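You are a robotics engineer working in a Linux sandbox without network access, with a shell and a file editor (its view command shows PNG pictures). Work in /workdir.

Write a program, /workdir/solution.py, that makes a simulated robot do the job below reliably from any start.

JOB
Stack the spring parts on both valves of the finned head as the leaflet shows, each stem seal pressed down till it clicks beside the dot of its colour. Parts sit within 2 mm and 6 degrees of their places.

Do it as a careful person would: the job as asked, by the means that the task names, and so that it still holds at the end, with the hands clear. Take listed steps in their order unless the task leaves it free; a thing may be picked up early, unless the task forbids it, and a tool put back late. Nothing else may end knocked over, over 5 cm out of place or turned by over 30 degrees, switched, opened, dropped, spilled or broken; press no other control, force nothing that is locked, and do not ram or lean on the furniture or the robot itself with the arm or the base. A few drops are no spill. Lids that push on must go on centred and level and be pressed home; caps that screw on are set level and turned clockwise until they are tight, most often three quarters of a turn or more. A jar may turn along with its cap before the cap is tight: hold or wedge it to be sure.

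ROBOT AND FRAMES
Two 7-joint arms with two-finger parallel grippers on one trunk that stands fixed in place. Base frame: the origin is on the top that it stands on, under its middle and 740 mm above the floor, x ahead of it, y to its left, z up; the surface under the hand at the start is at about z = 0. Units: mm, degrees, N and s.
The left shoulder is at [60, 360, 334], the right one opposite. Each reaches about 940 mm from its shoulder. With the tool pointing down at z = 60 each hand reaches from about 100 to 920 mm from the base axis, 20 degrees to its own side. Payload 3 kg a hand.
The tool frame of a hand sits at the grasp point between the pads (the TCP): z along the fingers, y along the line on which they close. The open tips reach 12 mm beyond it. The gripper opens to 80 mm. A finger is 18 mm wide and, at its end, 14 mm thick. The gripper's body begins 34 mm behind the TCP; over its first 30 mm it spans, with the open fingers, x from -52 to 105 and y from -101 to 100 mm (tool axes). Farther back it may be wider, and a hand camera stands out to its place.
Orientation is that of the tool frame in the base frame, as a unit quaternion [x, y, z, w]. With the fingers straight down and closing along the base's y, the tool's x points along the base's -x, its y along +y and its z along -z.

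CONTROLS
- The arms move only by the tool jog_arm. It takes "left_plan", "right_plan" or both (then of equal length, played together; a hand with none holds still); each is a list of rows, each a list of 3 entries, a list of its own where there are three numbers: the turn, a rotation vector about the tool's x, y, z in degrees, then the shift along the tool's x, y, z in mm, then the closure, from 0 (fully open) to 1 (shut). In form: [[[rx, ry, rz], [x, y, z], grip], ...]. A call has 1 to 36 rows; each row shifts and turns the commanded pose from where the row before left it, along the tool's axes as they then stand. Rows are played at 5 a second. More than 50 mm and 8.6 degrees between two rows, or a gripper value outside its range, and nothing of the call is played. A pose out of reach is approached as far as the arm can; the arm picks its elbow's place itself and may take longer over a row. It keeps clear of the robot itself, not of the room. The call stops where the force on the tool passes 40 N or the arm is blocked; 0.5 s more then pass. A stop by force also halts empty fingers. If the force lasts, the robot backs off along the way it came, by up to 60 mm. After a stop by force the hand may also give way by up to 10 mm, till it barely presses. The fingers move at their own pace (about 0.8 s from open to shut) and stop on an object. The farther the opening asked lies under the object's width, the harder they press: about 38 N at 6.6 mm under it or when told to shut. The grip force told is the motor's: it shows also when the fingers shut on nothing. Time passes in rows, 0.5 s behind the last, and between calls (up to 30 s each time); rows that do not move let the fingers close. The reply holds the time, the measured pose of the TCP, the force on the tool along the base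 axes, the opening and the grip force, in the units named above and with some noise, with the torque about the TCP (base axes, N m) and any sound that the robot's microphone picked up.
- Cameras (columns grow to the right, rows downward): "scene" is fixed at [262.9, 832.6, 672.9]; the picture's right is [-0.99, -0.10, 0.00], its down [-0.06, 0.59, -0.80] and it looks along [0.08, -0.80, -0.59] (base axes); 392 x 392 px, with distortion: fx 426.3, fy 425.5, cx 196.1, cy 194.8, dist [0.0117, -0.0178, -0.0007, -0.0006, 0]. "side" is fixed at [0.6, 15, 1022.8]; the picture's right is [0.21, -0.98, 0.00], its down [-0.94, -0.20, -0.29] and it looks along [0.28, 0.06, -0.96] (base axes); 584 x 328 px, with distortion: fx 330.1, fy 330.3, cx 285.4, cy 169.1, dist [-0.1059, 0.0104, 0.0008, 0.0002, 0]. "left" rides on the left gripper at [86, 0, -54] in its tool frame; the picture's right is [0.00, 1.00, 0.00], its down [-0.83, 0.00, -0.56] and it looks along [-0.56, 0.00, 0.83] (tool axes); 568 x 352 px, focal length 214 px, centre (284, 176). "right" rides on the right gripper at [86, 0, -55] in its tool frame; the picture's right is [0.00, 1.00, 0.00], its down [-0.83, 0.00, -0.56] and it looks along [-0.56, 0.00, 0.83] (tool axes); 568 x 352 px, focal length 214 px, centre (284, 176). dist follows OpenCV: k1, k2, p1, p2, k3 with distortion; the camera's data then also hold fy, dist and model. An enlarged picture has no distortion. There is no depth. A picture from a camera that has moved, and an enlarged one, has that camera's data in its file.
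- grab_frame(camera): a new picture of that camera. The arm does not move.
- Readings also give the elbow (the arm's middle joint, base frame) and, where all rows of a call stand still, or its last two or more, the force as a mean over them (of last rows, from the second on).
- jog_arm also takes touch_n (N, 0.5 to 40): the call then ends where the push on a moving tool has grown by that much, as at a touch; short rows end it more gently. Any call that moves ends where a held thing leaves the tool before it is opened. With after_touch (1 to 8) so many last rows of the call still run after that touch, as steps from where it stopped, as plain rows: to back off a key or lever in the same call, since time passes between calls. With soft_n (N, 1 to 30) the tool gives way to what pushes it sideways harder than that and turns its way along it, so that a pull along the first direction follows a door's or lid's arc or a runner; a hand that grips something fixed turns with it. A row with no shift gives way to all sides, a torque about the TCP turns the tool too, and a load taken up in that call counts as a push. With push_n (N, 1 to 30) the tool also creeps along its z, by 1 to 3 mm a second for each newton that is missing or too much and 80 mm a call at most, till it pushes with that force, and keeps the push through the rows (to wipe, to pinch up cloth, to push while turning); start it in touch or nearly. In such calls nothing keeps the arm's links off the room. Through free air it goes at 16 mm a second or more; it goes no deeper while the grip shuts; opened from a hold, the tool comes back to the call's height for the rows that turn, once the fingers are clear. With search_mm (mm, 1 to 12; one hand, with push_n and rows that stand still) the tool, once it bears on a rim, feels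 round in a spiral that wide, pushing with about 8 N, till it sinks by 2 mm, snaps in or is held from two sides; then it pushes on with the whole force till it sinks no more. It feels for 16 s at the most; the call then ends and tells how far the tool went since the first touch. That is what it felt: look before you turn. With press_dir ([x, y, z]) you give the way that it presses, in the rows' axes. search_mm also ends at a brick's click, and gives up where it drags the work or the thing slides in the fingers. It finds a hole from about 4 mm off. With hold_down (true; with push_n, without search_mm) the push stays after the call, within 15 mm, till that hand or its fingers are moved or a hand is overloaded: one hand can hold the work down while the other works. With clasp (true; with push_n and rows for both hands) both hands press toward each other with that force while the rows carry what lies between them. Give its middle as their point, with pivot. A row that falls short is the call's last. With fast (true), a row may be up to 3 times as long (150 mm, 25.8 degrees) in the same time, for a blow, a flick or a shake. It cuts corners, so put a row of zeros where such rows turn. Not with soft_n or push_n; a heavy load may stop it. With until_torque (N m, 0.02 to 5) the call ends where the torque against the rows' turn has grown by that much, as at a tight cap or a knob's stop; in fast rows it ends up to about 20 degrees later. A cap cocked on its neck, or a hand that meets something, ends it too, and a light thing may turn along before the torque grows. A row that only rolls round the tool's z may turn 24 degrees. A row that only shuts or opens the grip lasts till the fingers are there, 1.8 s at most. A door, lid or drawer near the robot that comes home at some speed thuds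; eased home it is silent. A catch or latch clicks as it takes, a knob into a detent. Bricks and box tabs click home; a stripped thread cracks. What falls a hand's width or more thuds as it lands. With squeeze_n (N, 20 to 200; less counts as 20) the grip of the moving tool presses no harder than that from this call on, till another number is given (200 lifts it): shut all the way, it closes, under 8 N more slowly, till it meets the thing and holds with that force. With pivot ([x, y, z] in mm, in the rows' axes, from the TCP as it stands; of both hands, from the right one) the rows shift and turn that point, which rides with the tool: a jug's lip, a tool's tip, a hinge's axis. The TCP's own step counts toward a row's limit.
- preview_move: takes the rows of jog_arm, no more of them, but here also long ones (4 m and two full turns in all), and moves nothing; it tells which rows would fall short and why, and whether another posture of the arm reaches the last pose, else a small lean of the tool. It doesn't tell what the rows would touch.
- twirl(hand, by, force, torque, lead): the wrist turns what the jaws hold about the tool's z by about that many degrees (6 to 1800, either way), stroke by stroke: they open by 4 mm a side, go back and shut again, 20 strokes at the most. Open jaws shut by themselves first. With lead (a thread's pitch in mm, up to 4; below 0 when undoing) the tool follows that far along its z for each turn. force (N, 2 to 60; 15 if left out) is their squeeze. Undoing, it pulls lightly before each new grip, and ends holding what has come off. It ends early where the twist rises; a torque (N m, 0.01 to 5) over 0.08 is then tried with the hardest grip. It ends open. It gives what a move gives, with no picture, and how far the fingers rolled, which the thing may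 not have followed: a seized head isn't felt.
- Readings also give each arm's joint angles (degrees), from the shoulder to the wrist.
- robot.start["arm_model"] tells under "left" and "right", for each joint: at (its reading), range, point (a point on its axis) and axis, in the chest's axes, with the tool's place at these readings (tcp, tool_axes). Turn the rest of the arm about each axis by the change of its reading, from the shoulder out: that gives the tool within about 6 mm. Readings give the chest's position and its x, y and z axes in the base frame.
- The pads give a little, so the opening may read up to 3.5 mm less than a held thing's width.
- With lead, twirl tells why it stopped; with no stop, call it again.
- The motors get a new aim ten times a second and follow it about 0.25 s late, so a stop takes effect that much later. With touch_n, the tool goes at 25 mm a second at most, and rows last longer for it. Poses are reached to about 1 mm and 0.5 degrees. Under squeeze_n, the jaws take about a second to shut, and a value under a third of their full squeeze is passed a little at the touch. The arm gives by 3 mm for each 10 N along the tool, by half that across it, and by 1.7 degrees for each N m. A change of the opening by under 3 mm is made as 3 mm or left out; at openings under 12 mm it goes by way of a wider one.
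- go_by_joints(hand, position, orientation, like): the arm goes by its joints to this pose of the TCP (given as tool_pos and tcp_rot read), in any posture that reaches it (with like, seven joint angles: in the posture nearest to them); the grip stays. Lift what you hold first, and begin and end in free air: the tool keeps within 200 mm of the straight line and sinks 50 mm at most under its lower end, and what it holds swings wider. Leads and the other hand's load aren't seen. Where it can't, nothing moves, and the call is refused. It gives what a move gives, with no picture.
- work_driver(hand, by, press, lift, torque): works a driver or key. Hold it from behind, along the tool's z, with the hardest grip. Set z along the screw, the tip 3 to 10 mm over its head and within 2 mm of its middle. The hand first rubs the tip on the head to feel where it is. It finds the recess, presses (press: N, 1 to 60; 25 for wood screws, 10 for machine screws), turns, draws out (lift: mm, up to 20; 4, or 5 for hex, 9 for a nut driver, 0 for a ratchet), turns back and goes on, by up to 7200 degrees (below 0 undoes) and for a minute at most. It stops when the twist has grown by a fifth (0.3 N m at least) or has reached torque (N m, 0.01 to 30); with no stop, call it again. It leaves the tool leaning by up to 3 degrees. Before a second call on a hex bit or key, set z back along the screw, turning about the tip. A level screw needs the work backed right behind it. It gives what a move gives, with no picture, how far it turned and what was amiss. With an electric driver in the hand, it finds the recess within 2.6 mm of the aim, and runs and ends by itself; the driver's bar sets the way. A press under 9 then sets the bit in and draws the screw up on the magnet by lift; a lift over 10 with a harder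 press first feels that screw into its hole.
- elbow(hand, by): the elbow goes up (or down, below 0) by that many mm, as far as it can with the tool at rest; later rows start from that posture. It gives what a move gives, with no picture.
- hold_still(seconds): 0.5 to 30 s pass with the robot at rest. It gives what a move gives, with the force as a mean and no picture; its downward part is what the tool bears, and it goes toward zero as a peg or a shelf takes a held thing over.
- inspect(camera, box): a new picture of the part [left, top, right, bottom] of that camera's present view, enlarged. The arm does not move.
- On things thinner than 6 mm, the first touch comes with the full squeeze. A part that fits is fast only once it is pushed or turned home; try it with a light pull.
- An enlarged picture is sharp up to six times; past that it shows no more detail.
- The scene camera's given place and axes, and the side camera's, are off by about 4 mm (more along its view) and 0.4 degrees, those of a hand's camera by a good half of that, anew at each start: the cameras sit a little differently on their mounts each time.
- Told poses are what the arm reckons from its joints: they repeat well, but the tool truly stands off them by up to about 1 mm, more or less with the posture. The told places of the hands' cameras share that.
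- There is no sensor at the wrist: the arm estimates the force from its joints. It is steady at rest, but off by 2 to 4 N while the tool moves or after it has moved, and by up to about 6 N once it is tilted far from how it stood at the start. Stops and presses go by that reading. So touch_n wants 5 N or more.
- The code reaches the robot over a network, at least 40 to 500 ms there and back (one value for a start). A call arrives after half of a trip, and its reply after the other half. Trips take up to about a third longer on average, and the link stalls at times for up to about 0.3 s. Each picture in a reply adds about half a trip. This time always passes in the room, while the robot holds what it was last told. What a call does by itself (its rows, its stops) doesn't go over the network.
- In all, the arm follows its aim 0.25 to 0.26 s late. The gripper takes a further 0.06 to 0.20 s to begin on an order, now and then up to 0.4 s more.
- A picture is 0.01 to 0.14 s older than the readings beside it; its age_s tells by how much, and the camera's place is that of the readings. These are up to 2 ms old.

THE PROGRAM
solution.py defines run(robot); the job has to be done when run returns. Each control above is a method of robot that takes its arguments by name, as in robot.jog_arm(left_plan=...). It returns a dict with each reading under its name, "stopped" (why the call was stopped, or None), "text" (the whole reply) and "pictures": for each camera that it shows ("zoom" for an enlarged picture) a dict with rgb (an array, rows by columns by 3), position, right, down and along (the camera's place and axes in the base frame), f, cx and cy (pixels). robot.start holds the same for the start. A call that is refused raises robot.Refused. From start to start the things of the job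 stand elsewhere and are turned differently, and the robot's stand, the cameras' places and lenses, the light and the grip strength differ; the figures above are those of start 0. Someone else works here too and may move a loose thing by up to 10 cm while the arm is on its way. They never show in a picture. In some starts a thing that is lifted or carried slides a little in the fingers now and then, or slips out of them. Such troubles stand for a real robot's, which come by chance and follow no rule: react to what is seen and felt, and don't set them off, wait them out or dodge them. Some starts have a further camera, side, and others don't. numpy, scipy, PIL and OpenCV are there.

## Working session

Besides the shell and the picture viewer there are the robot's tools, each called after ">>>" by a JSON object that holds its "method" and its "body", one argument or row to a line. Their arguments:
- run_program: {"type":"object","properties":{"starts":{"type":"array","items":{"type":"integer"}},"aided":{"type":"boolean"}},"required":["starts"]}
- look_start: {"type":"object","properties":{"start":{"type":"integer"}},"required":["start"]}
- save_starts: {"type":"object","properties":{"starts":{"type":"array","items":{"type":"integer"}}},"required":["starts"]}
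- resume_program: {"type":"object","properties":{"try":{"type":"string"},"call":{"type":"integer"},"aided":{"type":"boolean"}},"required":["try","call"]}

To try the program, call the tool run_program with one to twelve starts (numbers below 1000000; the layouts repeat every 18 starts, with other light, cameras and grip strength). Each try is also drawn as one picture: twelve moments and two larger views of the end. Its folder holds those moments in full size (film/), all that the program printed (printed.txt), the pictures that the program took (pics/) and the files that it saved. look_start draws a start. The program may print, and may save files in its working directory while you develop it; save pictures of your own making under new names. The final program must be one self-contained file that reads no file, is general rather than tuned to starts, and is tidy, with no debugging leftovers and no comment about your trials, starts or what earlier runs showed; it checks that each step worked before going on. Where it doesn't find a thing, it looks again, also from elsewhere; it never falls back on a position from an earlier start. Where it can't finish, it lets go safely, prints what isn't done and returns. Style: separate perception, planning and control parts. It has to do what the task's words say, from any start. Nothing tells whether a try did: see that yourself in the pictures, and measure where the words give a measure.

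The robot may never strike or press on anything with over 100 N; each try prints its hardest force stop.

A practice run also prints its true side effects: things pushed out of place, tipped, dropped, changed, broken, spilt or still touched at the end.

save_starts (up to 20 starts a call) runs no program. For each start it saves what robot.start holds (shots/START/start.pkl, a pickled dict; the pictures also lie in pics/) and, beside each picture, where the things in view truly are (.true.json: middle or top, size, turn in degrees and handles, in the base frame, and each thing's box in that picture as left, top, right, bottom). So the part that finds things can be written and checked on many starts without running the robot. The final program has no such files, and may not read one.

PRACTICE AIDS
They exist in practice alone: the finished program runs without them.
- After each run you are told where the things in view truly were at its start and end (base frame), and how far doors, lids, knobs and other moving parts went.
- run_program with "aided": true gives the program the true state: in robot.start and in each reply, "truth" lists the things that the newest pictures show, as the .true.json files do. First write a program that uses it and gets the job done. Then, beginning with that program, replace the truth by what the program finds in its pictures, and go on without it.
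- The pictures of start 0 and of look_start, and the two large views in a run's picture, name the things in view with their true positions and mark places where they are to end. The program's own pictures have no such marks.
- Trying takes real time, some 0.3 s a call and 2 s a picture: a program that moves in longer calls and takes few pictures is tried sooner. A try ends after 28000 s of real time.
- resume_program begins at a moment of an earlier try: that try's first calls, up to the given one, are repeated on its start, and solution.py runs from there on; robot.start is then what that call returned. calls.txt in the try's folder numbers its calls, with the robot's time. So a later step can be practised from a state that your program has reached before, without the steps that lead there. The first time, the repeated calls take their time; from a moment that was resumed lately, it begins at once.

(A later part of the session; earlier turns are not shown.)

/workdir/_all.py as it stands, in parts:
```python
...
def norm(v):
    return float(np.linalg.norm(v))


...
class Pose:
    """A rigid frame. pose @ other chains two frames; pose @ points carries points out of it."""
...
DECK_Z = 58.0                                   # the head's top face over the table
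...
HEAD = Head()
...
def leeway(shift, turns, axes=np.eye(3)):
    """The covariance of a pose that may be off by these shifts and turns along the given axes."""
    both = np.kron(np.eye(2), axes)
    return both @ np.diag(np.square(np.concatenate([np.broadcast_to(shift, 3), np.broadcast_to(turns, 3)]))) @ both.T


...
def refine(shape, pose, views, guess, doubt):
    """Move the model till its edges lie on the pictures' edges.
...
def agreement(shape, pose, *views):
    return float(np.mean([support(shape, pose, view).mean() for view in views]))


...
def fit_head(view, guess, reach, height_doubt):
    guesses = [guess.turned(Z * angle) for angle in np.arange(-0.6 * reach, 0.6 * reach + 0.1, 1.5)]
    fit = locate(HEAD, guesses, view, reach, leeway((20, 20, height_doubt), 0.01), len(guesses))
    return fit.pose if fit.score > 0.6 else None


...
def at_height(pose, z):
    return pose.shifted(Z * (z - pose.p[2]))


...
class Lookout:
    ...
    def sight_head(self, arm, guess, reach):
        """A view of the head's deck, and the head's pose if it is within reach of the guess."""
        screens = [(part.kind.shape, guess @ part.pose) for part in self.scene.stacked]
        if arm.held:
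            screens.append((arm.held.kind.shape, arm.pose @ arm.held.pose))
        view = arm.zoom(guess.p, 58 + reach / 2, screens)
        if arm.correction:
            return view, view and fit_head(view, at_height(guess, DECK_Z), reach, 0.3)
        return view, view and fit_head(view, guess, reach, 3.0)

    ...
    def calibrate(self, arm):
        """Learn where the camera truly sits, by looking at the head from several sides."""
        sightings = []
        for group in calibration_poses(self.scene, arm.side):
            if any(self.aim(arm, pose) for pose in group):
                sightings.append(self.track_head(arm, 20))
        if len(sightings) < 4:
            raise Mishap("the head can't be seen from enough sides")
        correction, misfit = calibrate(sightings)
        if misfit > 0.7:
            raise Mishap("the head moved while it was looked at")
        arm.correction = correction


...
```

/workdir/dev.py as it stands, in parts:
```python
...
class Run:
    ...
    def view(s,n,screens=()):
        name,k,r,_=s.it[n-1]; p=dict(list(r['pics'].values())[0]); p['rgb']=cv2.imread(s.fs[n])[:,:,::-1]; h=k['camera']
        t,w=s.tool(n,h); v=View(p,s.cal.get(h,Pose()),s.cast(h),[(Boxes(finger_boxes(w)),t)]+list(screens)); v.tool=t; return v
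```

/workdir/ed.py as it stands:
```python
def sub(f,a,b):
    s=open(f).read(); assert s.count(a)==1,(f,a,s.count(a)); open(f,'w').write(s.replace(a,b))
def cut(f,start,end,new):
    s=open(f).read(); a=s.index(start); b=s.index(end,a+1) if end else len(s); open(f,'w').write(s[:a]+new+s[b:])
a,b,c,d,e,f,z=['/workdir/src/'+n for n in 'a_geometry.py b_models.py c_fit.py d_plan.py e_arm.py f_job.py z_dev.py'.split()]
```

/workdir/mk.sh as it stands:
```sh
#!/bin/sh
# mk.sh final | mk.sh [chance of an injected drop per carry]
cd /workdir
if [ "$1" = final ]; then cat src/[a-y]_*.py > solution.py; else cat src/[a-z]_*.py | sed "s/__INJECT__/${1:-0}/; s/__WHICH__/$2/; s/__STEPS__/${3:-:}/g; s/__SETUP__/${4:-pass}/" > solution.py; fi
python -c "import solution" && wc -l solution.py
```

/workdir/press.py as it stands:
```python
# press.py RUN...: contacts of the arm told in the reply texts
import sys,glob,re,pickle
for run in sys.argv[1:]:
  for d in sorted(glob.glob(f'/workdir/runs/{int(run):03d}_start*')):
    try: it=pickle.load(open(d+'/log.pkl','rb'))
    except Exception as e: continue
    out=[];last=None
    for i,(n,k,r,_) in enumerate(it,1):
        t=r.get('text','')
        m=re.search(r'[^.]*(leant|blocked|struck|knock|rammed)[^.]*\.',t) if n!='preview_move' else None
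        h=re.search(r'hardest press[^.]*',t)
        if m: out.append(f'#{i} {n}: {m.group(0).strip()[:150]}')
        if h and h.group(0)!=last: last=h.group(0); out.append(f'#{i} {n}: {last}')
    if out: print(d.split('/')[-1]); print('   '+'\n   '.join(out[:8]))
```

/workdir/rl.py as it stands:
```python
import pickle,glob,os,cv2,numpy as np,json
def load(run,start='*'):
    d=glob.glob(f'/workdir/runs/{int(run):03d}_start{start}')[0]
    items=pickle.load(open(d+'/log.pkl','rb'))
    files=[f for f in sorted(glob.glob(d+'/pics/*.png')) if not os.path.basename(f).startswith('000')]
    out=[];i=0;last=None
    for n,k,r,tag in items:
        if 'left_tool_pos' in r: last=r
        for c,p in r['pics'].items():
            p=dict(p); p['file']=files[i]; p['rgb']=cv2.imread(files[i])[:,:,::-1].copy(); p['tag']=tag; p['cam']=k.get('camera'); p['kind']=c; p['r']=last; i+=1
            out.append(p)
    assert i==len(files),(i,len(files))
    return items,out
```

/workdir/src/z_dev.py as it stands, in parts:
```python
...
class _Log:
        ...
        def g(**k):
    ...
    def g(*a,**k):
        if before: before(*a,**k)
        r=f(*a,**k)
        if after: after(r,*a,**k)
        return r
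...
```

```bash
cd /workdir && cat > t_cal.py <<'EOF'
from dev import *
for run,s in [(62,k) for k in range(224,236)]+[(64,226),(64,233)]:
    r=Run(run,s); zs=[];dl=[];sc=[]
    first=max(int(l.split()[2][1:]) for l in open(r.d+'/trace.txt') if l.startswith(' grasp')and 0) if 0 else next(int(l.split()[1][1:]) for l in open(r.d+'/trace.txt') if l.startswith(' grasp'))
    for f in [x for x in r.fits if x[1]=='head' and x[0]>first][::2]:
        v=r.view(f[0]); g=Pose(f[2],f[3])
        if v.camera.p[2]>260: continue
        p=refine(HEAD,g,[v],at_height(g,58),leeway((20,20,1),0.01))
        zs.append(p.p[2]); dl.append(norm((p.p-g.p)[:2])); sc.append(agreement(HEAD,p,v)-agreement(HEAD,g,v))
    print(s,np.array(zs).round(1),'lat max %.2f'%max(dl),'gain %.2f'%max(sc))
EOF
python t_cal.py
```

```text
224 [57.8 58.  58.  58.3 58.  58.1 57.9 57.9 58.1 58.1] lat max 0.09 gain 0.01
225 [57.1 57.4 57.1 57.1 57.  57.9 58.4 58.  58.2 57.  57.1] lat max 0.41 gain 0.09
226 [58.  57.8 58.  57.9 58.1 58.1 57.7 57.7 57.8 57.8 58.3 58.2] lat max 0.10 gain 0.01
227 [57.9 57.8 57.9 57.8 58.1 57.8 58.  57.9 57.8 57.9] lat max 0.08 gain 0.01
228 [57.8 58.  57.7 57.9 57.9 58.4 57.6 58.5 57.8 57.9] lat max 0.19 gain 0.02
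229 [57.9 57.8 57.6 57.6 58.2 58.  58.  58.  58.  57.8] lat max 0.13 gain 0.01
230 [57.6 57.7 57.8 57.9 58.  58.1 58.  57.9 57.6 57.7] lat max 0.18 gain 0.02
231 [57.5 57.5 57.6 57.8 57.7 58.1 58.2 58.2 58.1 57.7 57.6] lat max 0.17 gain 0.02
232 [58.4 58.4 58.3 58.4 57.9 57.9 58.1 58.1 58.1 58.2 58.4 58.1] lat max 0.19 gain 0.01
233 [58.1 57.9 57.9 57.9 57.9 58.  57.8] lat max 0.07 gain 0.01
234 [58.1 58.3 58.  58.1 58.1 58.  58.2 57.9 58.4 58.3] lat max 0.13 gain 0.01
235 [58.2 58.1 57.9 58.  58.1 57.9 57.9 58.1 58.2 57.9 58.2 58.2] lat max 0.10 gain 0.00
226 [58.4 58.3 58.1 58.2 58.1 57.9 57.9 58.2 58.3 58.2 58.2] lat max 0.13 gain 0.01
233 [57.8 57.7 57.9 57.8 57.8 58.  58.  58.  58.1 57.7 57.7] lat max 0.10 gain 0.01
```

```bash
cd /workdir && python - <<'EOF'
from ed import *
sub(f,"fit_head(view, at_height(guess, DECK_Z), reach, 0.3)","fit_head(view, at_height(guess, DECK_Z), reach, 1.0)")
sub(f,"        if misfit > 0.7:\n","        if misfit > 0.7 * (1 + arm.mishaps):    # a misfit that stays is the arm's own\n")
EOF
grep -n "mishaps" src/*.py; ./mk.sh; cp -r src src_v8
```

```text
src/e_arm.py:32:        self.mishaps = 0                        # since it took that part
src/e_arm.py:228:        self.held, self.mishaps = held, 0
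src/f_job.py:176:        if misfit > 0.7 * (1 + arm.mishaps):    # a misfit that stays is the arm's own
src/f_job.py:208:        self.scene.tried, self.clicked, mishaps = [], False, 0
src/f_job.py:214:                self.surveyed, mishaps = False, mishaps + 1
src/f_job.py:215:                self.arm.mishaps += 1
src/f_job.py:219:            if mishaps > self.MISHAPS:
src/f_job.py:233:        elif self.arm.mishaps > 1:              # the part may have shifted in the fingers unseen
2114 solution.py
```

>>> {"method": "run_program", "body": {
  "starts": [236,237,238,239,240,241,242,243,244,245,246,247]
}}

```text
start 236: the program ran to its end; ended at 503 s after 424 calls; force stops 0; side effects: none; picture: runs/065_start236/film.png
truly, at the start (base frame, mm): finned head middle [314.0, 0.0, 54.0], turned -151.0 degrees; spring seat middle [272.0, 155.0, 16.0], turned -90.0 degrees; inner spring middle [270.0, -237.0, 23.0], turned -80.0 degrees; outer spring middle [282.0, -306.0, 25.0], turned -80.0 degrees; spring retainer middle [272.0, 265.0, 16.0], turned -90.0 degrees; spring seat middle [328.0, 155.0, 16.0], turned -90.0 degrees; inner spring middle [325.0, -227.0, 23.0], turned -80.0 degrees; outer spring middle [337.0, -296.0, 25.0], turned -80.0 degrees; spring retainer middle [328.0, 265.0, 16.0], turned -90.0 degrees; green stem seal middle [272.0, 210.0, 11.0], turned -90.0 degrees; red stem seal middle [328.0, 210.0, 11.0], turned -90.0 degrees; spring leaflet middle [548.0, -49.0, 133.0], turned -88.0 degrees; seal tray middle [300.0, 210.0, 9.0], turned -90.0 degrees; spring tray middle [304.0, -267.0, 8.0], turned -80.0 degrees
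truly, at the end (base frame, mm): finned head middle [314.0, 1.0, 54.0], turned -151.0 degrees; spring seat middle [339.0, 14.0, 61.0], turned -75.0 degrees; inner spring middle [339.0, 14.0, 81.0], turned -47.0 degrees; outer spring middle [338.0, 14.0, 81.0], turned -124.0 degrees; spring retainer middle [339.0, 14.0, 99.0], turned -90.0 degrees; spring seat middle [288.0, -13.0, 61.0], turned -76.0 degrees; inner spring middle [288.0, -13.0, 81.0], turned -95.0 degrees; outer spring middle [288.0, -14.0, 81.0], turned -79.0 degrees; spring retainer middle [288.0, -14.0, 99.0], turned -90.0 degrees; green stem seal middle [339.0, 14.0, 71.0], turned -75.0 degrees; red stem seal middle [288.0, -13.0, 71.0], turned -76.0 degrees; spring leaflet middle [548.0, -49.0, 133.0], turned -88.0 degrees; seal tray middle [300.0, 210.0, 9.0], turned -90.0 degrees; spring tray middle [304.0, -266.0, 8.0], turned -80.0 degrees

start 237: the program ran to its end; ended at 549 s after 460 calls; force stops 0; side effects: none; picture: runs/065_start237/film.png
truly, at the start (base frame, mm): finned head middle [321.0, -95.0, 54.0], turned -22.0 degrees; spring seat middle [276.0, 55.0, 16.0], turned -87.0 degrees; inner spring middle [270.0, -305.0, 23.0], turned -76.0 degrees; outer spring middle [287.0, -373.0, 25.0], turned -76.0 degrees; spring retainer middle [271.0, 165.0, 16.0], turned -87.0 degrees; spring seat middle [332.0, 58.0, 16.0], turned -87.0 degrees; inner spring middle [325.0, -291.0, 23.0], turned -76.0 degrees; outer spring middle [342.0, -359.0, 25.0], turned -76.0 degrees; spring retainer middle [327.0, 167.0, 16.0], turned -87.0 degrees; green stem seal middle [273.0, 110.0, 11.0], turned -87.0 degrees; red stem seal middle [329.0, 112.0, 11.0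], turned -87.0 degrees; spring leaflet middle [561.0, -68.0, 133.0], turned -80.0 degrees; spring tray middle [306.0, -332.0, 8.0], turned -76.0 degrees; seal tray middle [301.0, 111.0, 9.0], turned -87.0 degrees
truly, at the end (base frame, mm): finned head middle [321.0, -95.0, 54.0], turned -22.0 degrees; spring seat middle [294.0, -84.0, 61.0], turned -44.0 degrees; inner spring middle [294.0, -84.0, 81.0], turned -75.0 degrees; outer spring middle [295.0, -84.0, 81.0], turned -76.0 degrees; spring retainer middle [294.0, -84.0, 99.0], turned -92.0 degrees; spring seat middle [348.0, -106.0, 61.0], turned -164.0 degrees; inner spring middle [348.0, -106.0, 81.0], turned -76.0 degrees; outer spring middle [348.0, -106.0, 81.0], turned -76.0 degrees; spring retainer middle [348.0, -106.0, 99.0], turned -72.0 degrees; green stem seal middle [294.0, -84.0, 71.0], turned -114.0 degrees; red stem seal middle [348.0, -106.0, 71.0], turned -88.0 degrees; seal tray middle [302.0, 110.0, 9.0], turned -88.0 degrees; spring leaflet middle [561.0, -68.0, 133.0], turned -80.0 degrees
Looking again: the green stem seal slipped out of the fingers

start 238: the program ran to its end; ended at 525 s after 428 calls; force stops 0; side effects: none; picture: runs/065_start238/film.png
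truly, at the start (base frame, mm): finned head middle [261.0, -9.0, 54.0], turned -10.0 degrees; spring seat middle [272.0, 155.0, 16.0], turned -90.0 degrees; inner spring middle [284.0, -232.0, 23.0], turned -79.0 degrees; outer spring middle [297.0, -301.0, 25.0], turned -79.0 degrees; spring retainer middle [272.0, 265.0, 16.0], turned -90.0 degrees; spring seat middle [328.0, 155.0, 16.0], turned -90.0 degrees; inner spring middle [339.0, -221.0, 23.0], turned -79.0 degrees; outer spring middle [352.0, -290.0, 25.0], turned -79.0 degrees; spring retainer middle [328.0, 265.0, 16.0], turned -90.0 degrees; green stem seal middle [272.0, 210.0, 11.0], turned -90.0 degrees; red stem seal middle [328.0, 210.0, 11.0], turned -90.0 degrees; spring leaflet middle [574.0, 79.0, 133.0], turned -87.0 degrees; spring tray middle [318.0, -261.0, 8.0], turned -79.0 degrees; seal tray middle [300.0, 210.0, 9.0], turned -90.0 degrees
truly, at the end (base frame, mm): finned head middle [261.0, -10.0, 54.0], turned -10.0 degrees; spring seat middle [289.0, -15.0, 61.0], turned -105.0 degrees; inner spring middle [289.0, -15.0, 81.0], turned -78.0 degrees; outer spring middle [289.0, -15.0, 81.0], turned -78.0 degrees; spring retainer middle [289.0, -15.0, 99.0], turned -77.0 degrees; spring seat middle [232.0, -4.0, 61.0], turned -135.0 degrees; inner spring middle [232.0, -4.0, 81.0], turned -78.0 degrees; outer spring middle [232.0, -4.0, 81.0], turned -78.0 degrees; spring retainer middle [232.0, -4.0, 99.0], turned -89.0 degrees; green stem seal middle [233.0, -4.0, 71.0], turned -88.0 degrees; red stem seal middle [290.0, -15.0, 71.0], turned -89.0 degrees; spring leaflet middle [574.0, 79.0, 133.0], turned -87.0 degrees; seal tray middle [301.0, 209.0, 9.0], turned -90.0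 degrees; spring tray middle [318.0, -261.0, 8.0], turned -79.0 degrees

start 239: the program ran to its end; ended at 595 s after 414 calls; force stops 0; side effects: none; picture: runs/065_start239/film.png
truly, at the start (base frame, mm): finned head middle [310.0, 2.0, 54.0], turned 107.0 degrees; spring seat middle [272.0, 155.0, 16.0], turned -90.0 degrees; inner spring middle [247.0, -188.0, 23.0], turned -87.0 degrees; outer spring middle [251.0, -258.0, 25.0], turned -87.0 degrees; spring retainer middle [272.0, 265.0, 16.0], turned -90.0 degrees; spring seat middle [328.0, 155.0, 16.0], turned -90.0 degrees; inner spring middle [303.0, -185.0, 23.0], turned -87.0 degrees; outer spring middle [307.0, -255.0, 25.0], turned -87.0 degrees; spring retainer middle [328.0, 265.0, 16.0], turned -90.0 degrees; green stem seal middle [272.0, 210.0, 11.0], turned -90.0 degrees; red stem seal middle [328.0, 210.0, 11.0], turned -90.0 degrees; spring leaflet middle [565.0, -86.0, 133.0], turned -92.0 degrees; spring tray middle [277.0, -222.0, 8.0], turned -87.0 degrees
truly, at the end (base frame, mm): finned head middle [310.0, 2.0, 54.0], turned 107.0 degrees; spring seat middle [319.0, -26.0, 61.0], turned -74.0 degrees; inner spring middle [319.0, -26.0, 81.0], turned -57.0 degrees; outer spring middle [319.0, -26.0, 81.0], turned -43.0 degrees; spring retainer middle [319.0, -26.0, 99.0], turned -90.0 degrees; spring seat middle [302.0, 30.0, 61.0], turned -150.0 degrees; inner spring middle [302.0, 30.0, 81.0], turned -90.0 degrees; outer spring middle [301.0, 30.0, 81.0], turned -119.0 degrees; spring retainer middle [302.0, 30.0, 99.0], turned -90.0 degrees; green stem seal middle [319.0, -26.0, 71.0], turned -91.0 degrees; red stem seal middle [302.0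, 30.0, 71.0], turned -91.0 degrees; spring leaflet middle [565.0, -86.0, 133.0], turned -92.0 degrees; seal tray middle [300.0, 210.0, 9.0], turned -90.0 degrees; spring tray middle [277.0, -222.0, 8.0], turned -87.0 degrees

start 240: the program ran to its end; ended at 677 s after 483 calls; force stops 0; side effects: none; picture: runs/065_start240/film.png
truly, at the start (base frame, mm): finned head middle [309.0, -42.0, 54.0], turned 90.0 degrees; spring seat middle [222.0, 105.0, 16.0], turned -90.0 degrees; inner spring middle [229.0, -308.0, 23.0], turned -55.0 degrees; outer spring middle [270.0, -365.0, 25.0], turned -55.0 degrees; spring retainer middle [222.0, 215.0, 16.0], turned -90.0 degrees; spring seat middle [278.0, 105.0, 16.0], turned -90.0 degrees; inner spring middle [275.0, -275.0, 23.0], turned -55.0 degrees; outer spring middle [316.0, -333.0, 25.0], turned -55.0 degrees; spring retainer middle [278.0, 215.0, 16.0], turned -90.0 degrees; green stem seal middle [222.0, 160.0, 11.0], turned -90.0 degrees; red stem seal middle [278.0, 160.0, 11.0], turned -90.0 degrees; spring leaflet middle [536.0, -36.0, 133.0], turned -100.0 degrees; spring tray middle [272.0, -320.0, 8.0], turned -55.0 degrees
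truly, at the end (base frame, mm): finned head middle [308.0, -42.0, 54.0], turned 90.0 degrees; spring seat middle [308.0, -71.0, 61.0], turned -149.0 degrees; inner spring middle [308.0, -71.0, 81.0], turned -56.0 degrees; outer spring middle [308.0, -72.0, 81.0], turned 30.0 degrees; spring retainer middle [308.0, -71.0, 99.0], turned -90.0 degrees; spring seat middle [308.0, -13.0, 61.0], turned -121.0 degrees; inner spring middle [308.0, -14.0, 81.0], turned -54.0 degrees; outer spring middle [308.0, -14.0, 81.0], turned -84.0 degrees; spring retainer middle [308.0, -13.0, 99.0], turned -148.0 degrees; green stem seal middle [308.0, -71.0, 71.0], turned -90.0 degrees; red stem seal middle [308.0, -13.0, 71.0], turned -90.0 degrees; spring leaflet middle [536.0, -36.0, 133.0], turned -100.0 degrees; seal tray middle [250.0, 162.0, 9.0], turned -90.0 degrees
Looking again: the outer spring slipped out of the fingers
Looking again: the spring retainer slipped out of the fingers

start 241: the program ran to its end; ended at 970 s after 728 calls; force stops 0; side effects: none; picture: runs/065_start241/film.png
truly, at the start (base frame, mm): finned head middle [282.0, -105.0, 54.0], turned 3.0 degrees; spring seat middle [272.0, 55.0, 16.0], turned -90.0 degrees; inner spring middle [260.0, -275.0, 23.0], turned -94.0 degrees; outer spring middle [255.0, -344.0, 25.0], turned -94.0 degrees; spring retainer middle [272.0, 165.0, 16.0], turned -90.0 degrees; spring seat middle [328.0, 55.0, 16.0], turned -90.0 degrees; inner spring middle [316.0, -279.0, 23.0], turned -94.0 degrees; outer spring middle [311.0, -348.0, 25.0], turned -94.0 degrees; spring retainer middle [328.0, 165.0, 16.0], turned -90.0 degrees; green stem seal middle [272.0, 110.0, 11.0],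 turned -90.0 degrees; red stem seal middle [328.0, 110.0, 11.0], turned -90.0 degrees; spring leaflet middle [521.0, -174.0, 133.0], turned -83.0 degrees; seal tray middle [300.0, 110.0, 9.0], turned -90.0 degrees
truly, at the end (base frame, mm): finned head middle [278.0, -108.0, 54.0], turned 5.0 degrees; spring seat middle [249.0, -110.0, 61.0], turned 93.0 degrees; inner spring middle [306.0, -105.0, 81.0], turned -94.0 degrees; outer spring middle [306.0, -105.0, 81.0], turned -94.0 degrees; spring retainer middle [306.0, -105.0, 99.0], turned -90.0 degrees; spring seat middle [306.0, -105.0, 61.0], turned -148.0 degrees; inner spring middle [249.0, -110.0, 81.0], turned -94.0 degrees; outer spring middle [249.0, -110.0, 81.0], turned -94.0 degrees; spring retainer middle [249.0, -110.0, 99.0], turned -90.0 degrees; green stem seal middle [249.0, -110.0, 71.0], turned -96.0 degrees; red stem seal middle [307.0, -105.0, 71.0], turned -64.0 degrees; seal tray middle [300.0, 110.0, 9.0], turned -90.0 degrees; spring leaflet middle [521.0, -174.0, 133.0], turned -83.0 degrees
Looking again: the spring seat slipped out of the fingers
Looking again: the spring seat slipped out of the fingers
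Looking again: the spring seat slipped out of the fingers
Looking again: the spring seat slipped out of the fingers
Looking again: the fingers missed the spring seat
Looking again: the green stem seal is caught on an edge

start 242: the program ran to its end; ended at 648 s after 429 calls; force stops 0; side effects: none; picture: runs/065_start242/film.png
truly, at the start (base frame, mm): finned head middle [259.0, 8.0, 54.0], turned 72.0 degrees; spring seat middle [272.0, 155.0, 16.0], turned -90.0 degrees; inner spring middle [253.0, -178.0, 23.0], turned -93.0 degrees; outer spring middle [249.0, -248.0, 25.0], turned -93.0 degrees; spring retainer middle [272.0, 265.0, 16.0], turned -90.0 degrees; spring seat middle [328.0, 155.0, 16.0], turned -90.0 degrees; inner spring middle [309.0, -181.0, 23.0], turned -93.0 degrees; outer spring middle [305.0, -251.0, 25.0], turned -93.0 degrees; spring retainer middle [328.0, 265.0, 16.0], turned -90.0 degrees; green stem seal middle [272.0, 210.0, 11.0], turned -90.0 degrees; red stem seal middle [328.0, 210.0, 11.0], turned -90.0 degrees; spring leaflet middle [564.0, -18.0, 133.0], turned -94.0 degrees; seal tray middle [300.0, 210.0, 9.0], turned -90.0 degrees
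truly, at the end (base frame, mm): finned head middle [258.0, 8.0, 54.0], turned 72.0 degrees; spring seat middle [267.0, 35.0, 61.0], turned -60.0 degrees; inner spring middle [267.0, 36.0, 81.0], turned -92.0 degrees; outer spring middle [267.0, 36.0, 81.0], turned -61.0 degrees; spring retainer middle [267.0, 36.0, 99.0], turned -79.0 degrees; spring seat middle [250.0, -20.0, 61.0], turned -75.0 degrees; inner spring middle [250.0, -19.0, 81.0], turned -91.0 degrees; outer spring middle [250.0, -20.0, 81.0], turned -47.0 degrees; spring retainer middle [250.0, -20.0, 99.0], turned -90.0 degrees; green stem seal middle [250.0, -20.0, 71.0], turned -90.0 degrees; red stem seal middle [267.0, 36.0, 71.0], turned -90.0 degrees; spring leaflet middle [564.0, -18.0, 133.0], turned -94.0 degrees; seal tray middle [301.0, 211.0, 9.0], turned -90.0 degrees; spring tray middle [279.0, -213.0, 8.0], turned -93.0 degrees

start 243: the program ran to its end; ended at 682 s after 523 calls; force stops 0; side effects: none; picture: runs/065_start243/film.png
truly, at the start (base frame, mm): finned head middle [171.0, -98.0, 54.0], turned -166.0 degrees; spring seat middle [222.0, 55.0, 16.0], turned -90.0 degrees; inner spring middle [225.0, -312.0, 23.0], turned -101.0 degrees; outer spring middle [212.0, -381.0, 25.0], turned -101.0 degrees; spring retainer middle [222.0, 165.0, 16.0], turned -90.0 degrees; spring seat middle [278.0, 55.0, 16.0], turned -90.0 degrees; inner spring middle [280.0, -323.0, 23.0], turned -101.0 degrees; outer spring middle [267.0, -392.0, 25.0], turned -101.0 degrees; spring retainer middle [278.0, 165.0, 16.0], turned -90.0 degrees; green stem seal middle [222.0, 110.0, 11.0], turned -90.0 degrees; red stem seal middle [278.0, 110.0, 11.0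], turned -90.0 degrees; spring leaflet middle [541.0, -98.0, 133.0], turned -86.0 degrees; spring tray middle [246.0, -352.0, 8.0], turned -101.0 degrees; seal tray middle [250.0, 110.0, 9.0], turned -90.0 degrees
truly, at the end (base frame, mm): finned head middle [171.0, -100.0, 54.0], turned -166.0 degrees; spring seat middle [143.0, -107.0, 61.0], turned 74.0 degrees; inner spring middle [143.0, -107.0, 81.0], turned -146.0 degrees; outer spring middle [143.0, -106.0, 81.0], turned 3.0 degrees; spring retainer middle [143.0, -107.0, 99.0], turned -87.0 degrees; spring seat middle [199.0, -93.0, 61.0], turned -74.0 degrees; inner spring middle [199.0, -93.0, 81.0], turned -131.0 degrees; outer spring middle [199.0, -94.0, 81.0], turned -163.0 degrees; spring retainer middle [199.0, -93.0, 99.0], turned -90.0 degrees; green stem seal middle [199.0, -93.0, 71.0], turned -91.0 degrees; seal tray middle [250.0, 110.0, 9.0], turned -90.0 degrees; spring leaflet middle [541.0, -98.0, 133.0], turned -86.0 degrees
Looking again: the outer spring slipped out of the fingers

start 244: the program ran to its end; ended at 498 s after 413 calls; force stops 0; side effects: none; picture: runs/065_start244/film.png
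truly, at the start (base frame, mm): finned head middle [306.0, -11.0, 54.0], turned 73.0 degrees; spring seat middle [222.0, 155.0, 16.0], turned -90.0 degrees; inner spring middle [221.0, -211.0, 23.0], turned -80.0 degrees; outer spring middle [233.0, -280.0, 25.0], turned -80.0 degrees; spring retainer middle [222.0, 265.0, 16.0], turned -90.0 degrees; spring seat middle [278.0, 155.0, 16.0], turned -90.0 degrees; inner spring middle [276.0, -201.0, 23.0], turned -80.0 degrees; outer spring middle [288.0, -270.0, 25.0], turned -80.0 degrees; spring retainer middle [278.0, 265.0, 16.0], turned -90.0 degrees; spring leaflet middle [528.0, -74.0, 133.0], turned -81.0 degrees; seal tray middle [250.0, 210.0, 9.0], turned -90.0 degrees
truly, at the end (base frame, mm): finned head middle [306.0, -11.0, 54.0], turned 73.0 degrees; spring seat middle [298.0, -39.0, 61.0], turned -46.0 degrees; inner spring middle [298.0, -39.0, 81.0], turned -46.0 degrees; outer spring middle [298.0, -39.0, 81.0], turned -35.0 degrees; spring retainer middle [298.0, -39.0, 99.0], turned -81.0 degrees; spring seat middle [314.0, 17.0, 61.0], turned -29.0 degrees; inner spring middle [314.0, 16.0, 81.0], turned -80.0 degrees; outer spring middle [314.0, 17.0, 81.0], turned -50.0 degrees; spring retainer middle [314.0, 17.0, 99.0], turned -90.0 degrees; green stem seal middle [297.0, -39.0, 71.0], turned -90.0 degrees; red stem seal middle [314.0, 16.0, 71.0], turned -89.0 degrees; spring leaflet middle [528.0, -74.0, 133.0], turned -81.0 degrees; seal tray middle [249.0, 208.0, 9.0], turned -90.0 degrees; spring tray middle [254.0, -240.0, 8.0], turned -80.0 degrees

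start 245: the program ran to its end; ended at 610 s after 411 calls; force stops 0; side effects: none; picture: runs/065_start245/film.png
truly, at the start (base frame, mm): finned head middle [326.0, -25.0, 54.0], turned 31.0 degrees; spring seat middle [261.0, 157.0, 16.0], turned -92.0 degrees; inner spring middle [272.0, -199.0, 23.0], turned -110.0 degrees; outer spring middle [249.0, -265.0, 25.0], turned -110.0 degrees; spring retainer middle [265.0, 267.0, 16.0], turned -92.0 degrees; spring seat middle [317.0, 155.0, 16.0], turned -92.0 degrees; inner spring middle [325.0, -218.0, 23.0], turned -110.0 degrees; outer spring middle [301.0, -284.0, 25.0], turned -110.0 degrees; spring retainer middle [321.0, 265.0, 16.0], turned -92.0 degrees; green stem seal middle [263.0, 212.0, 11.0], turned -92.0 degrees; red stem seal middle [319.0, 210.0, 11.0], turned -92.0 degrees; spring leaflet middle [561.0, 57.0, 133.0], turned -87.0 degrees; seal tray middle [291.0, 211.0, 9.0], turned -92.0 degrees; spring tray middle [287.0, -242.0, 8.0], turned -110.0 degrees
truly, at the end (base frame, mm): finned head middle [326.0, -25.0, 54.0], turned 31.0 degrees; spring seat middle [301.0, -40.0, 61.0], turned -31.0 degrees; inner spring middle [350.0, -10.0, 81.0], turned -108.0 degrees; outer spring middle [350.0, -10.0, 81.0], turned -108.0 degrees; spring retainer middle [301.0, -40.0, 99.0], turned -93.0 degrees; spring seat middle [350.0, -10.0, 61.0], turned -32.0 degrees; inner spring middle [301.0, -40.0, 81.0], turned -110.0 degrees; outer spring middle [301.0, -40.0, 81.0], turned -94.0 degrees; spring retainer middle [350.0, -10.0, 99.0], turned -92.0 degrees; green stem seal middle [301.0, -40.0, 71.0], turned -92.0 degrees; red stem seal middle [351.0, -10.0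, 71.0], turned -92.0 degrees; spring leaflet middle [561.0, 57.0, 133.0], turned -87.0 degrees; seal tray middle [291.0, 211.0, 9.0], turned -92.0 degrees; spring tray middle [286.0, -242.0, 8.0], turned -109.0 degrees

start 246: the program ran to its end; ended at 522 s after 425 calls; force stops 0; side effects: none; picture: runs/065_start246/film.png
truly, at the start (base frame, mm): finned head middle [250.0, -101.0, 54.0], turned -12.0 degrees; spring seat middle [273.0, 54.0, 16.0], turned -87.0 degrees; inner spring middle [270.0, -312.0, 23.0], turned -103.0 degrees; outer spring middle [255.0, -380.0, 25.0], turned -103.0 degrees; spring retainer middle [267.0, 164.0, 16.0], turned -87.0 degrees; spring seat middle [329.0, 58.0, 16.0], turned -87.0 degrees; inner spring middle [325.0, -324.0, 23.0], turned -103.0 degrees; outer spring middle [309.0, -392.0, 25.0], turned -103.0 degrees; spring retainer middle [323.0, 167.0, 16.0], turned -87.0 degrees; green stem seal middle [270.0, 109.0, 11.0], turned -87.0 degrees; red stem seal middle [326.0, 112.0, 11.0], turned -87.0 degrees; spring leaflet middle [569.0, -214.0, 133.0], turned -88.0 degrees; spring tray middle [290.0, -352.0, 8.0], turned -103.0 degrees; seal tray middle [298.0, 111.0, 9.0], turned -87.0 degrees
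truly, at the end (base frame, mm): finned head middle [247.0, -100.0, 54.0], turned -12.0 degrees; spring seat middle [275.0, -106.0, 61.0], turned 167.0 degrees; inner spring middle [276.0, -106.0, 81.0], turned -103.0 degrees; outer spring middle [275.0, -106.0, 81.0], turned -104.0 degrees; spring retainer middle [275.0, -106.0, 99.0], turned -72.0 degrees; spring seat middle [218.0, -94.0, 61.0], turned -132.0 degrees; inner spring middle [219.0, -95.0, 81.0], turned -103.0 degrees; outer spring middle [219.0, -94.0, 81.0], turned -103.0 degrees; spring retainer middle [219.0, -94.0, 99.0], turned -88.0 degrees; green stem seal middle [219.0, -94.0, 71.0], turned -87.0 degrees; red stem seal middle [275.0, -106.0, 71.0], turned -87.0 degrees; seal tray middle [298.0, 110.0, 9.0], turned -87.0 degrees; spring leaflet middle [569.0, -214.0, 133.0], turned -88.0 degrees

start 247: the program ran to its end; ended at 556 s after 436 calls; force stops 0; side effects: none; picture: runs/065_start247/film.png
truly, at the start (base frame, mm): finned head middle [185.0, -19.0, 54.0], turned -90.0 degrees; spring seat middle [222.0, 155.0, 16.0], turned -90.0 degrees; inner spring middle [199.0, -207.0, 23.0], turned -92.0 degrees; outer spring middle [196.0, -277.0, 25.0], turned -92.0 degrees; spring retainer middle [222.0, 265.0, 16.0], turned -90.0 degrees; spring seat middle [278.0, 155.0, 16.0], turned -90.0 degrees; inner spring middle [255.0, -210.0, 23.0], turned -92.0 degrees; outer spring middle [252.0, -280.0, 25.0], turned -92.0 degrees; spring retainer middle [278.0, 265.0, 16.0], turned -90.0 degrees; green stem seal middle [222.0, 210.0, 11.0], turned -90.0 degrees; red stem seal middle [278.0, 210.0, 11.0], turned -90.0 degrees; spring leaflet middle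 [477.0, -84.0, 133.0], turned -84.0 degrees; seal tray middle [250.0, 210.0, 9.0], turned -90.0 degrees; spring tray middle [226.0, -244.0, 8.0], turned -92.0 degrees
truly, at the end (base frame, mm): finned head middle [257.0, -68.0, 54.0], turned -91.0 degrees; spring seat middle [258.0, -38.0, 61.0], turned -47.0 degrees; inner spring middle [258.0, -39.0, 81.0], turned -123.0 degrees; outer spring middle [257.0, -39.0, 81.0], turned -17.0 degrees; spring retainer middle [258.0, -38.0, 99.0], turned -106.0 degrees; spring seat middle [257.0, -97.0, 61.0], turned -30.0 degrees; inner spring middle [257.0, -96.0, 81.0], turned -123.0 degrees; outer spring middle [257.0, -96.0, 81.0], turned -63.0 degrees; spring retainer middle [257.0, -96.0, 99.0], turned -93.0 degrees; green stem seal middle [258.0, -39.0, 71.0], turned -90.0 degrees; red stem seal middle [257.0, -97.0, 71.0], turned -90.0 degrees; spring leaflet middle [477.0, -84.0, 133.0], turned -84.0 degrees; seal tray middle [250.0, 209.0, 9.0], turned -90.0 degrees; spring tray middle [226.0, -243.0, 8.0], turned -92.0 degrees
Looking again: the head isn't where it was
```

```bash
cd /workdir && python press.py 65; sed -n '30,215p' runs/065_start241/trace.txt | grep -v 'tray s' | sed 's/the force on the tool changed by as much.*/TOUCH/' | cut -c1-150
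```

```text
 grasp #99 right [271.81  55.26  23.5 ] yaw 135 tilt 0 open 12 inhand [0. 0. 8.] slant 0 bite 2.5
   #100 fit spring seat OK s 0.81 t 0.19 [271.73  54.88  15.68] lean 0.3 px 7.3
    shut #107 28.9 41.8
    #110 right {} [303.2, -69.6, 131.9] F [1.1, -0.4, 1.6] w 0.0 29.4  the held thing left the tool; the commanded pose is now the 
!! MISHAP #112 the spring seat slipped out of the fingers
 survey right #116
   #121 head OK s 0.91 [ 282.04 -104.11   58.21] 2.95 px 2.6
 examine spring seat [271.81  55.26  15.5 ] #123
   #131 PIN spring seat no s 0.19 t 0.01 [272.76  53.62  15.46] lean 16.0 px 4.6
 examine spring seat [276.  -14.   15.5] #131
   #139 PIN spring seat OK s 0.80 t 0.30 [277.78 -14.15   3.1 ] lean 0.2 px 4.3
 grasp #143 right [276.97 -17.19  15.69] yaw 75 tilt 24 open 12 inhand [-8.    0.   10.22] slant 24 bite 1.0
   #144 fit spring seat OK s 0.82 t 0.30 [277.65 -14.14   3.  ] lean 0.2 px 7.2
    shut #150 28.7 42.0
 SETDOWN #151 inhand [-7.9   0.   10.36] slant 24 bite 1.2
 set #157 [439.3 180.7  14.6] tilt 25
 survey right #161
   #166 head OK s 0.92 [ 282.03 -104.32   58.24] 2.92 px 2.6
 examine spring seat [442.89 180.22   2.5 ] #168
   #176 PIN spring seat OK s 0.83 t 0.30 [439.15 180.62   2.76] lean 0.1 px 4.6
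 grasp #180 right [327.81  55.4   23.5 ] yaw 105 tilt 0 open 12 inhand [0. 0. 8.] slant 0 bite 2.5
   #181 fit spring seat OK s 0.73 t 0.30 [327.73  54.91  15.58] lean 0.1 px 7.3
    shut #188 28.9 42.3
 carry yaw 45 w 28.9 inhand [0.58 0.   9.72]
   #193 head OK s 0.90 [ 281.59 -104.59   58.16] 3.03 px 2.7
    #194 held s 0.76 [0.38 0.13 8.39] tilt [ 2.31 -0.05] kept [0.38 0.13 8.39]
!! MISHAP #197 the spring seat slipped out of the fingers
 survey right #201
   #206 head OK s 0.91 [ 281.78 -104.05   58.21] 2.99 px 2.6
 examine spring seat [ 310.55 -103.05   60.66] #208
   #216 PIN spring seat OK s 0.77 t 0.30 [ 310.44 -103.07   60.86] lean 0.6 px 4.6
STEP spring seat green #216 t [284.9]
 grasp #220 right [439.15 180.62  13.  ] yaw 90 tilt 0 open 12 inhand [ 0.    0.   10.24] slant 0 bite 1.8
   #221 fit spring seat OK s 0.80 t 0.30 [439.1  180.53   2.8 ] lean 0.1 px 7.3
    shut #227 28.9 42.3
    #228 right {} [438.6, 180.7, 49.1] F [0.9, 0.1, 1.2] w 0.0 32.7  the held thing left the tool; the commanded pose is now the 
!! MISHAP #230 the spring seat slipped out of the fingers
 survey right #234
   #239 head OK s 0.91 [ 282.07 -104.24   58.2 ] 3.03 px 2.6
 examine spring seat [439.15 180.62   2.76] #241
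   #249 PIN spring seat OK s 0.83 t 0.30 [439.67 181.35   2.65] lean 0.3 px 4.5
 grasp #253 right [439.67 181.35  13.  ] yaw 120 tilt 0 open 12 inhand [ 0.    0.   10.35] slant 0 bite 1.8
   #254 fit spring seat OK s 0.77 t 0.30 [440.   181.41   2.68] lean 0.1 px 7.3
    shut #260 28.9 42.2
    #263 right {} [433.5, 171.8, 129.4] F [0.0, 0.3, 0.4] w 0.0 32.2  the held thing left the tool; the commanded pose is now the 
!! MISHAP #265 the spring seat slipped out of the fingers
 survey right #269
   #274 head OK s 0.92 [ 281.96 -104.     58.15] 3.02 px 2.6
 examine spring seat [439.67 181.35   2.65] #276
   #284 PIN spring seat no s 0.05 t 0.11 [424.9  206.65  12.3 ] lean 123.7 px 4.6
 examine spring seat [440.  234.   15.5] #284
   #292 PIN spring seat OK s 0.82 t 0.30 [448.56 240.81   2.74] lean 0.2 px 4.2
 grasp #296 right [448.56 240.81  13.  ] yaw 90 tilt 0 open 12 inhand [ 0.    0.   10.26] slant 0 bite 1.8
   #297 fit spring seat OK s 0.82 t 0.30 [448.74 240.69   2.71] lean 0.1 px 7.3
!! MISHAP #305 the fingers missed the spring seat
 survey right #309
   #314 head OK s 0.91 [ 281.98 -104.27   58.11] 3.00 px 2.6
 examine spring seat [448.56 240.81   2.74] #316
   #324 PIN spring seat OK s 0.84 t 0.30 [449.17 240.98   2.69] lean 0.2 px 4.5
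 grasp #328 right [449.17 240.98  13.  ] yaw 120 tilt 0 open 12 inhand [ 0.    0.   10.31] slant 0 bite 1.8
   #329 fit spring seat OK s 0.76 t 0.30 [449.15 240.94   2.58] lean 0.2 px 7.3
    shut #335 29.1 42.1
 carry yaw 45 w 29.1 inhand [ 0.42 -0.   10.82]
   #340 head OK s 0.91 [ 281.45 -104.47   58.15] 3.11 px 2.8
    #341 held s 0.76 [ 0.23 -0.04  9.83] tilt [-0.09 -0.  ] kept [ 0.23 -0.04  9.83]
    #345 right {'touch_n': 14} [252.0, -105.7, 83.7] F [2.4, 0.9, -0.1] w 28.9 42.0  TOUCH
    #346 right {'touch_n': 14} [252.6, -105.1, 81.7] F [0.8, 0.9, -0.1] w 28.7 41.5  TOUCH
    #348 right {'touch_n': 10} [253.5, -105.8, 76.6] F [-2.0, 5.5, 1.4] w 28.7 41.9  
    #349 right {'touch_n': 14} [253.5, -105.7, 75.0] F [1.6, 3.5, 0.8] w 28.7 42.0  
   #353 head OK s 0.90 [ 281.57 -104.74   58.22] 3.25 px 2.8
   #354 fit spring seat OK s 0.89 t 0.18 [ 252.64 -106.42   60.93] lean 0.1 px 6.5
STEP red stem seal red #354 t [499.0]
 grasp #358 right [327.64 110.38  19.  ] yaw 90 tilt 0 open 12 inhand [0. 0. 8.] slant 0 bite 6.5
   #359 fit red stem seal OK s 0.76 t 0.79 [327.99 109.76  11.19] lean 0.1 px 9.2
    shut #367 14.3 41.8
 carry yaw 90 w 14.3 inhand [0.09 0.   7.61]
   #372 head OK s 0.92 [ 281.66 -104.6    58.12] 3.12 px 2.7
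    #373 held s 0.74 [ 0.28 -0.04  7.56] tilt [-0.34  0.31] kept [ 0.28 -0.04  7.56]
    #377 right {'touch_n': 14} [310.7, -103.5, 79.4] F [0.9, -1.0, -3.2] w 13.8 41.7 snap TOUCH
   #381 head OK s 0.91 [ 281.69 -105.     57.95] 3.02 px 2.7
   #382 fit red stem seal OK s 0.67 t 0.87 [ 310.64 -103.55   71.17] lean 0.5 px 7.7
STEP green stem seal green #382 t [538.1]
 grasp #386 right [271.65 110.22  19.  ] yaw 90 tilt 0 open 12 inhand [0. 0. 8.] slant 0 bite 6.5
   #387 fit green stem seal OK s 0.77 t 0.89 [272.14 109.67  11.18] lean 0.2 px 9.1
    #392 right {} [272.0, 109.7, 19.8] F [1.3, 0.0, 2.4] w 12.4 5.9  the held thing left the tool; the commanded pose is now the 
    shut #393 12.4 5.5
 carry yaw 90 w 12.4 inhand [-0.07 -0.    8.52]
   #398 head OK s 0.91 [ 281.43 -104.76   57.95] 3.11 px 2.7
    #399 held s 0.41 [-0.09  0.6   8.6 ] tilt [ 0.34 -1.04] kept [-0.09  0.6   8.6 ]
    #403 right {'touch_n': 7} [252.4, -105.4, 112.8] F [2.7, 0.2, 0.9] w 14.5 8.8  TOUCH
    #406 right {'touch_n': 14} [252.5, -105.3, 112.6] F [2.5, 0.7, 3.2] w 14.3 41.5  TOUCH
    #407 right {'touch_n': 14} [252.5, -105.6, 112.4] F [2.7, 0.7, 1.7] w 14.3 42.2  TOUCH
    #409 right {'touch_n': 10} [253.6, -105.9, 113.4] F [0.5, 0.6, 1.5] w 14.3 41.6  TOUCH
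    #411 right {'touch_n': 10} [253.5, -105.9, 113.5] F [1.2, 0.5, 1.4] w 14.3 41.8  TOUCH
    #413 right {'touch_n': 10} [252.8, -106.2, 112.2] F [0.2, 0.4, 1.9] w 14.3 42.3  TOUCH
    #415 right {'touch_n': 10} [252.6, -106.6, 108.3] F [0.9, -2.3, 6.3] w 14.3 42.3  
    #416 right {'touch_n': 14} [252.2, -107.2, 99.1] F [1.0, -1.5, 0.8] w 14.3 42.0  TOUCH
    #418 right {'touch_n': 10} [252.7, -105.8, 100.5] F [0.6, -0.2, 1.3] w 14.3 41.7  TOUCH
    #420 right {'touch_n': 10} [252.9, -105.9, 99.7] F [0.1, 0.9, 1.3] w 14.3 42.6  TOUCH
    #422 right {'touch_n': 10} [252.6, -105.8, 99.9] F [0.5, -1.0, 1.1] w 14.3 41.8  TOUCH
    #424 right {'touch_n': 10} [251.6, -105.9, 100.4] F [1.2, -1.1, 0.7] w 14.3 42.2  TOUCH
    #426 right {'touch_n': 10} [251.4, -106.4, 97.4] F [0.5, 0.8, 0.6] w 14.3 42.0  TOUCH
    #428 right {'touch_n': 10} [251.6, -107.8, 99.9] F [1.0, 0.0, 1.6] w 14.3 41.6  TOUCH
    #430 right {'touch_n': 10} [254.1, -107.0, 99.7] F [0.9, -0.6, 1.0] w 14.3 42.2  TOUCH
    #432 right {'touch_n': 10} [253.9, -105.9, 100.0] F [0.7, -0.8, 2.0] w 14.3 41.9  TOUCH
    #434 right {'touch_n': 10} [253.1, -103.8, 99.1] F [1.6, -0.4, 1.5] w 14.3 41.9  TOUCH
    #436 right {'touch_n': 10} [251.9, -104.6, 100.6] F [1.6, 0.3, 0.5] w 14.3 42.4  TOUCH
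    #438 right {'touch_n': 10} [250.6, -105.4, 99.8] F [2.5, 0.2, 0.4] w 14.3 41.7  TOUCH
    #440 right {'touch_n': 10} [249.4, -107.1, 101.0] F [0.9, -0.6, 0.7] w 14.3 42.2  TOUCH
    #442 right {'touch_n': 10} [250.2, -107.9, 100.3] F [1.3, 0.1, -0.1] w 14.3 41.9  TOUCH
    #444 right {'touch_n': 10} [252.6, -109.6, 99.9] F [1.0, -0.4, -0.6] w 14.3 42.2  TOUCH
    #446 right {'touch_n': 10} [254.0, -106.8, 100.4] F [0.9, -0.8, 1.4] w 14.3 41.5  TOUCH
!! MISHAP #446 the green stem seal is caught on an edge
 survey right #450
   #455 head OK s 0.91 [ 278.85 -106.83   58.15] 5.01 px 2.6
 carry yaw 90 w 14.3 inhand [-0.09  0.6   8.6 ]
   #461 head OK s 0.91 [ 278.43 -107.13   57.9 ] 5.14 px 2.7
    #462 held s 0.73 [ 0.14 -0.28  8.23] tilt [-0.58  8.49] kept [ 0.14 -0.28  8.23]
 carry yaw 90 w 14.3 inhand [ 0.14 -0.28  8.23]
   #473 head OK s 0.91 [ 278.33 -107.01   58.27] 5.12 px 2.7
    #474 held s 0.68 [ 0.18 -0.37  7.84] tilt [-0.7   8.39] kept [ 0.18 -0.37  7.84]
    #478 right {'touch_n': 14} [249.0, -110.6, 85.7] F [1.7, -0.1, 1.1] w 14.3 42.2  
    #480 right {} [249.3, -110.8, 84.8] F [1.7, 0.8, 0.6] w 14.3 41.3  
    #481 right {} [249.3, -110.8, 84.8] F [1.7, 1.1, 0.3] w 14.3 42.4  
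    #482 right {} [249.3, -110.8, 84.8] F [1.7, 0.8, 0.2] w 14.3 42.4  
    #483 right {} [249.3, -110.8, 84.8] F [1.5, 0.8, 0.2] w 14.3 41.8  
    #484 right {} [249.3, -110.8, 84.8] F [1.6, 0.8, 0.2] w 14.3 42.4  
    #485 right {} [249.3, -110.8, 84.8] F [1.5, 0.8, 0.2] w 14.3 42.2  
    #486 right {} [249.3, -110.8, 84.8] F [1.5, 0.9, 0.2] w 14.3 41.9  
    #487 right {} [249.3, -110.8, 84.8] F [1.5, 1.1, 0.2] w 14.3 41.9  
    #488 right {} [249.3, -110.8, 84.8] F [1.6, 0.6, 0.2] w 14.3 41.7  
    #489 right {} [249.3, -110.8, 84.8] F [1.5, 0.9, 0.1] w 14.3 42.4  
    #490 right {} [249.3, -110.8, 84.8] F [1.5, 0.7, 0.2] w 14.3 41.9  
    #491 right {} [248.6, -111.0, 105.4] F [-0.1, 2.1, -2.0] w 14.3 41.7  
    shut #499 14.1 37.2
    #500 right {} [249.0, -110.1, 84.4] F [1.6, 0.3, 2.3] w 14.1 37.3  
    #501 right {} [249.0, -110.1, 84.4] F [1.6, 0.4, 2.2] w 14.1 37.3  
    #502 right {} [249.0, -110.1, 84.4] F [1.7, 0.3, 2.3] w 14.1 37.3  
    #503 right {} [249.0, -110.1, 84.4] F [1.4, 0.3, 2.2] w 14.1 37.3  
    #504 right {} [249.0, -110.1, 84.4] F [1.7, 0.3, 2.3] w 14.1 37.9  
    #505 right {} [249.0, -110.1, 84.4] F [1.5, 0.3, 2.2] w 14.1 37.4  
    #506 right {} [249.0, -110.1, 84.4] F [1.5, 0.3, 2.4] w 14.1 37.6  
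    #507 right {} [249.0, -110.1, 84.4] F [1.6, 0.3, 2.3] w 14.1 36.8  
    #508 right {} [249.0, -110.1, 84.4] F [1.5, 0.4, 2.4] w 14.1 36.9  
    #509 right {} [249.0, -110.1, 84.4] F [1.8, 0.4, 2.3] w 14.1 37.0  
    #510 right {} [249.0, -110.1, 84.4] F [1.5, 0.3, 2.6] w 14.1 37.7  
    #511 right {} [247.8, -110.3, 105.9] F [-0.4, -0.2, 0.8] w 14.1 36.9  
    shut #519 14.1 37.5
    #520 right {} [248.5, -110.2, 80.5] F [-5.1, -9.6, 25.6] w 14.1 37.2 snap 
    #521 right {} [248.4, -110.1, 80.5] F [-2.4, -5.3, 13.5] w 14.1 37.3  
   #525 head OK s 0.90 [ 277.48 -107.21   58.01] 5.16 px 2.7
   #526 fit green stem seal OK s 0.69 t 1.32 [ 248.6  -109.87   71.15] lean 0.5 px 8.0
STEP inner spring red #526 t [699.9]
 survey left #542
   #547 head OK s 0.92 [ 277.33 -106.86   58.26] 5.25 px 2.6
 grasp #553 left [ 260.91 -274.04   32.5 ] yaw -210 tilt 0 open 12 inhand [ 0.  0. 10.] slant 0 bite 19.0
   #554 fit inner spring OK s 0.70 t 0.45 [ 259.73 -273.18   22.44] lean 0.8 px 6.0
    shut #560 21.1 42.2
 carry yaw -210 w 21.1 inhand [-0.49  0.   10.06]
   #565 head OK s 0.89 [ 277.35 -106.71   58.32] 5.24 px 2.8
    #566 held s 0.56 [-0.18 -0.3  10.65] tilt [0.22 0.17] kept [-0.18 -0.3  10.65]
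    #570 left {'touch_n': 14} [306.1, -104.4, 91.1] F [-0.2, -1.5, 1.9] w 21.1 41.6  
   #574 head OK s 0.89 [ 277.18 -106.81   58.25] 5.24 px 2.8
   #575 fit inner spring OK s 0.73 t 0.45 [ 306.06 -104.2    80.66] lean 1.2 px 5.5
STEP inner spring green #575 t [769.1]
 grasp #579 left [ 316.85 -278.29   32.5 ] yaw -210 tilt 0 open 12 inhand [ 0.  0. 10.] slant 0 bite 19.2
   #580 fit inner spring OK s 0.71 t 0.45 [ 315.42 -277.     22.49] lean 0.5 px 6.0
    shut #586 21.1 42.5
```

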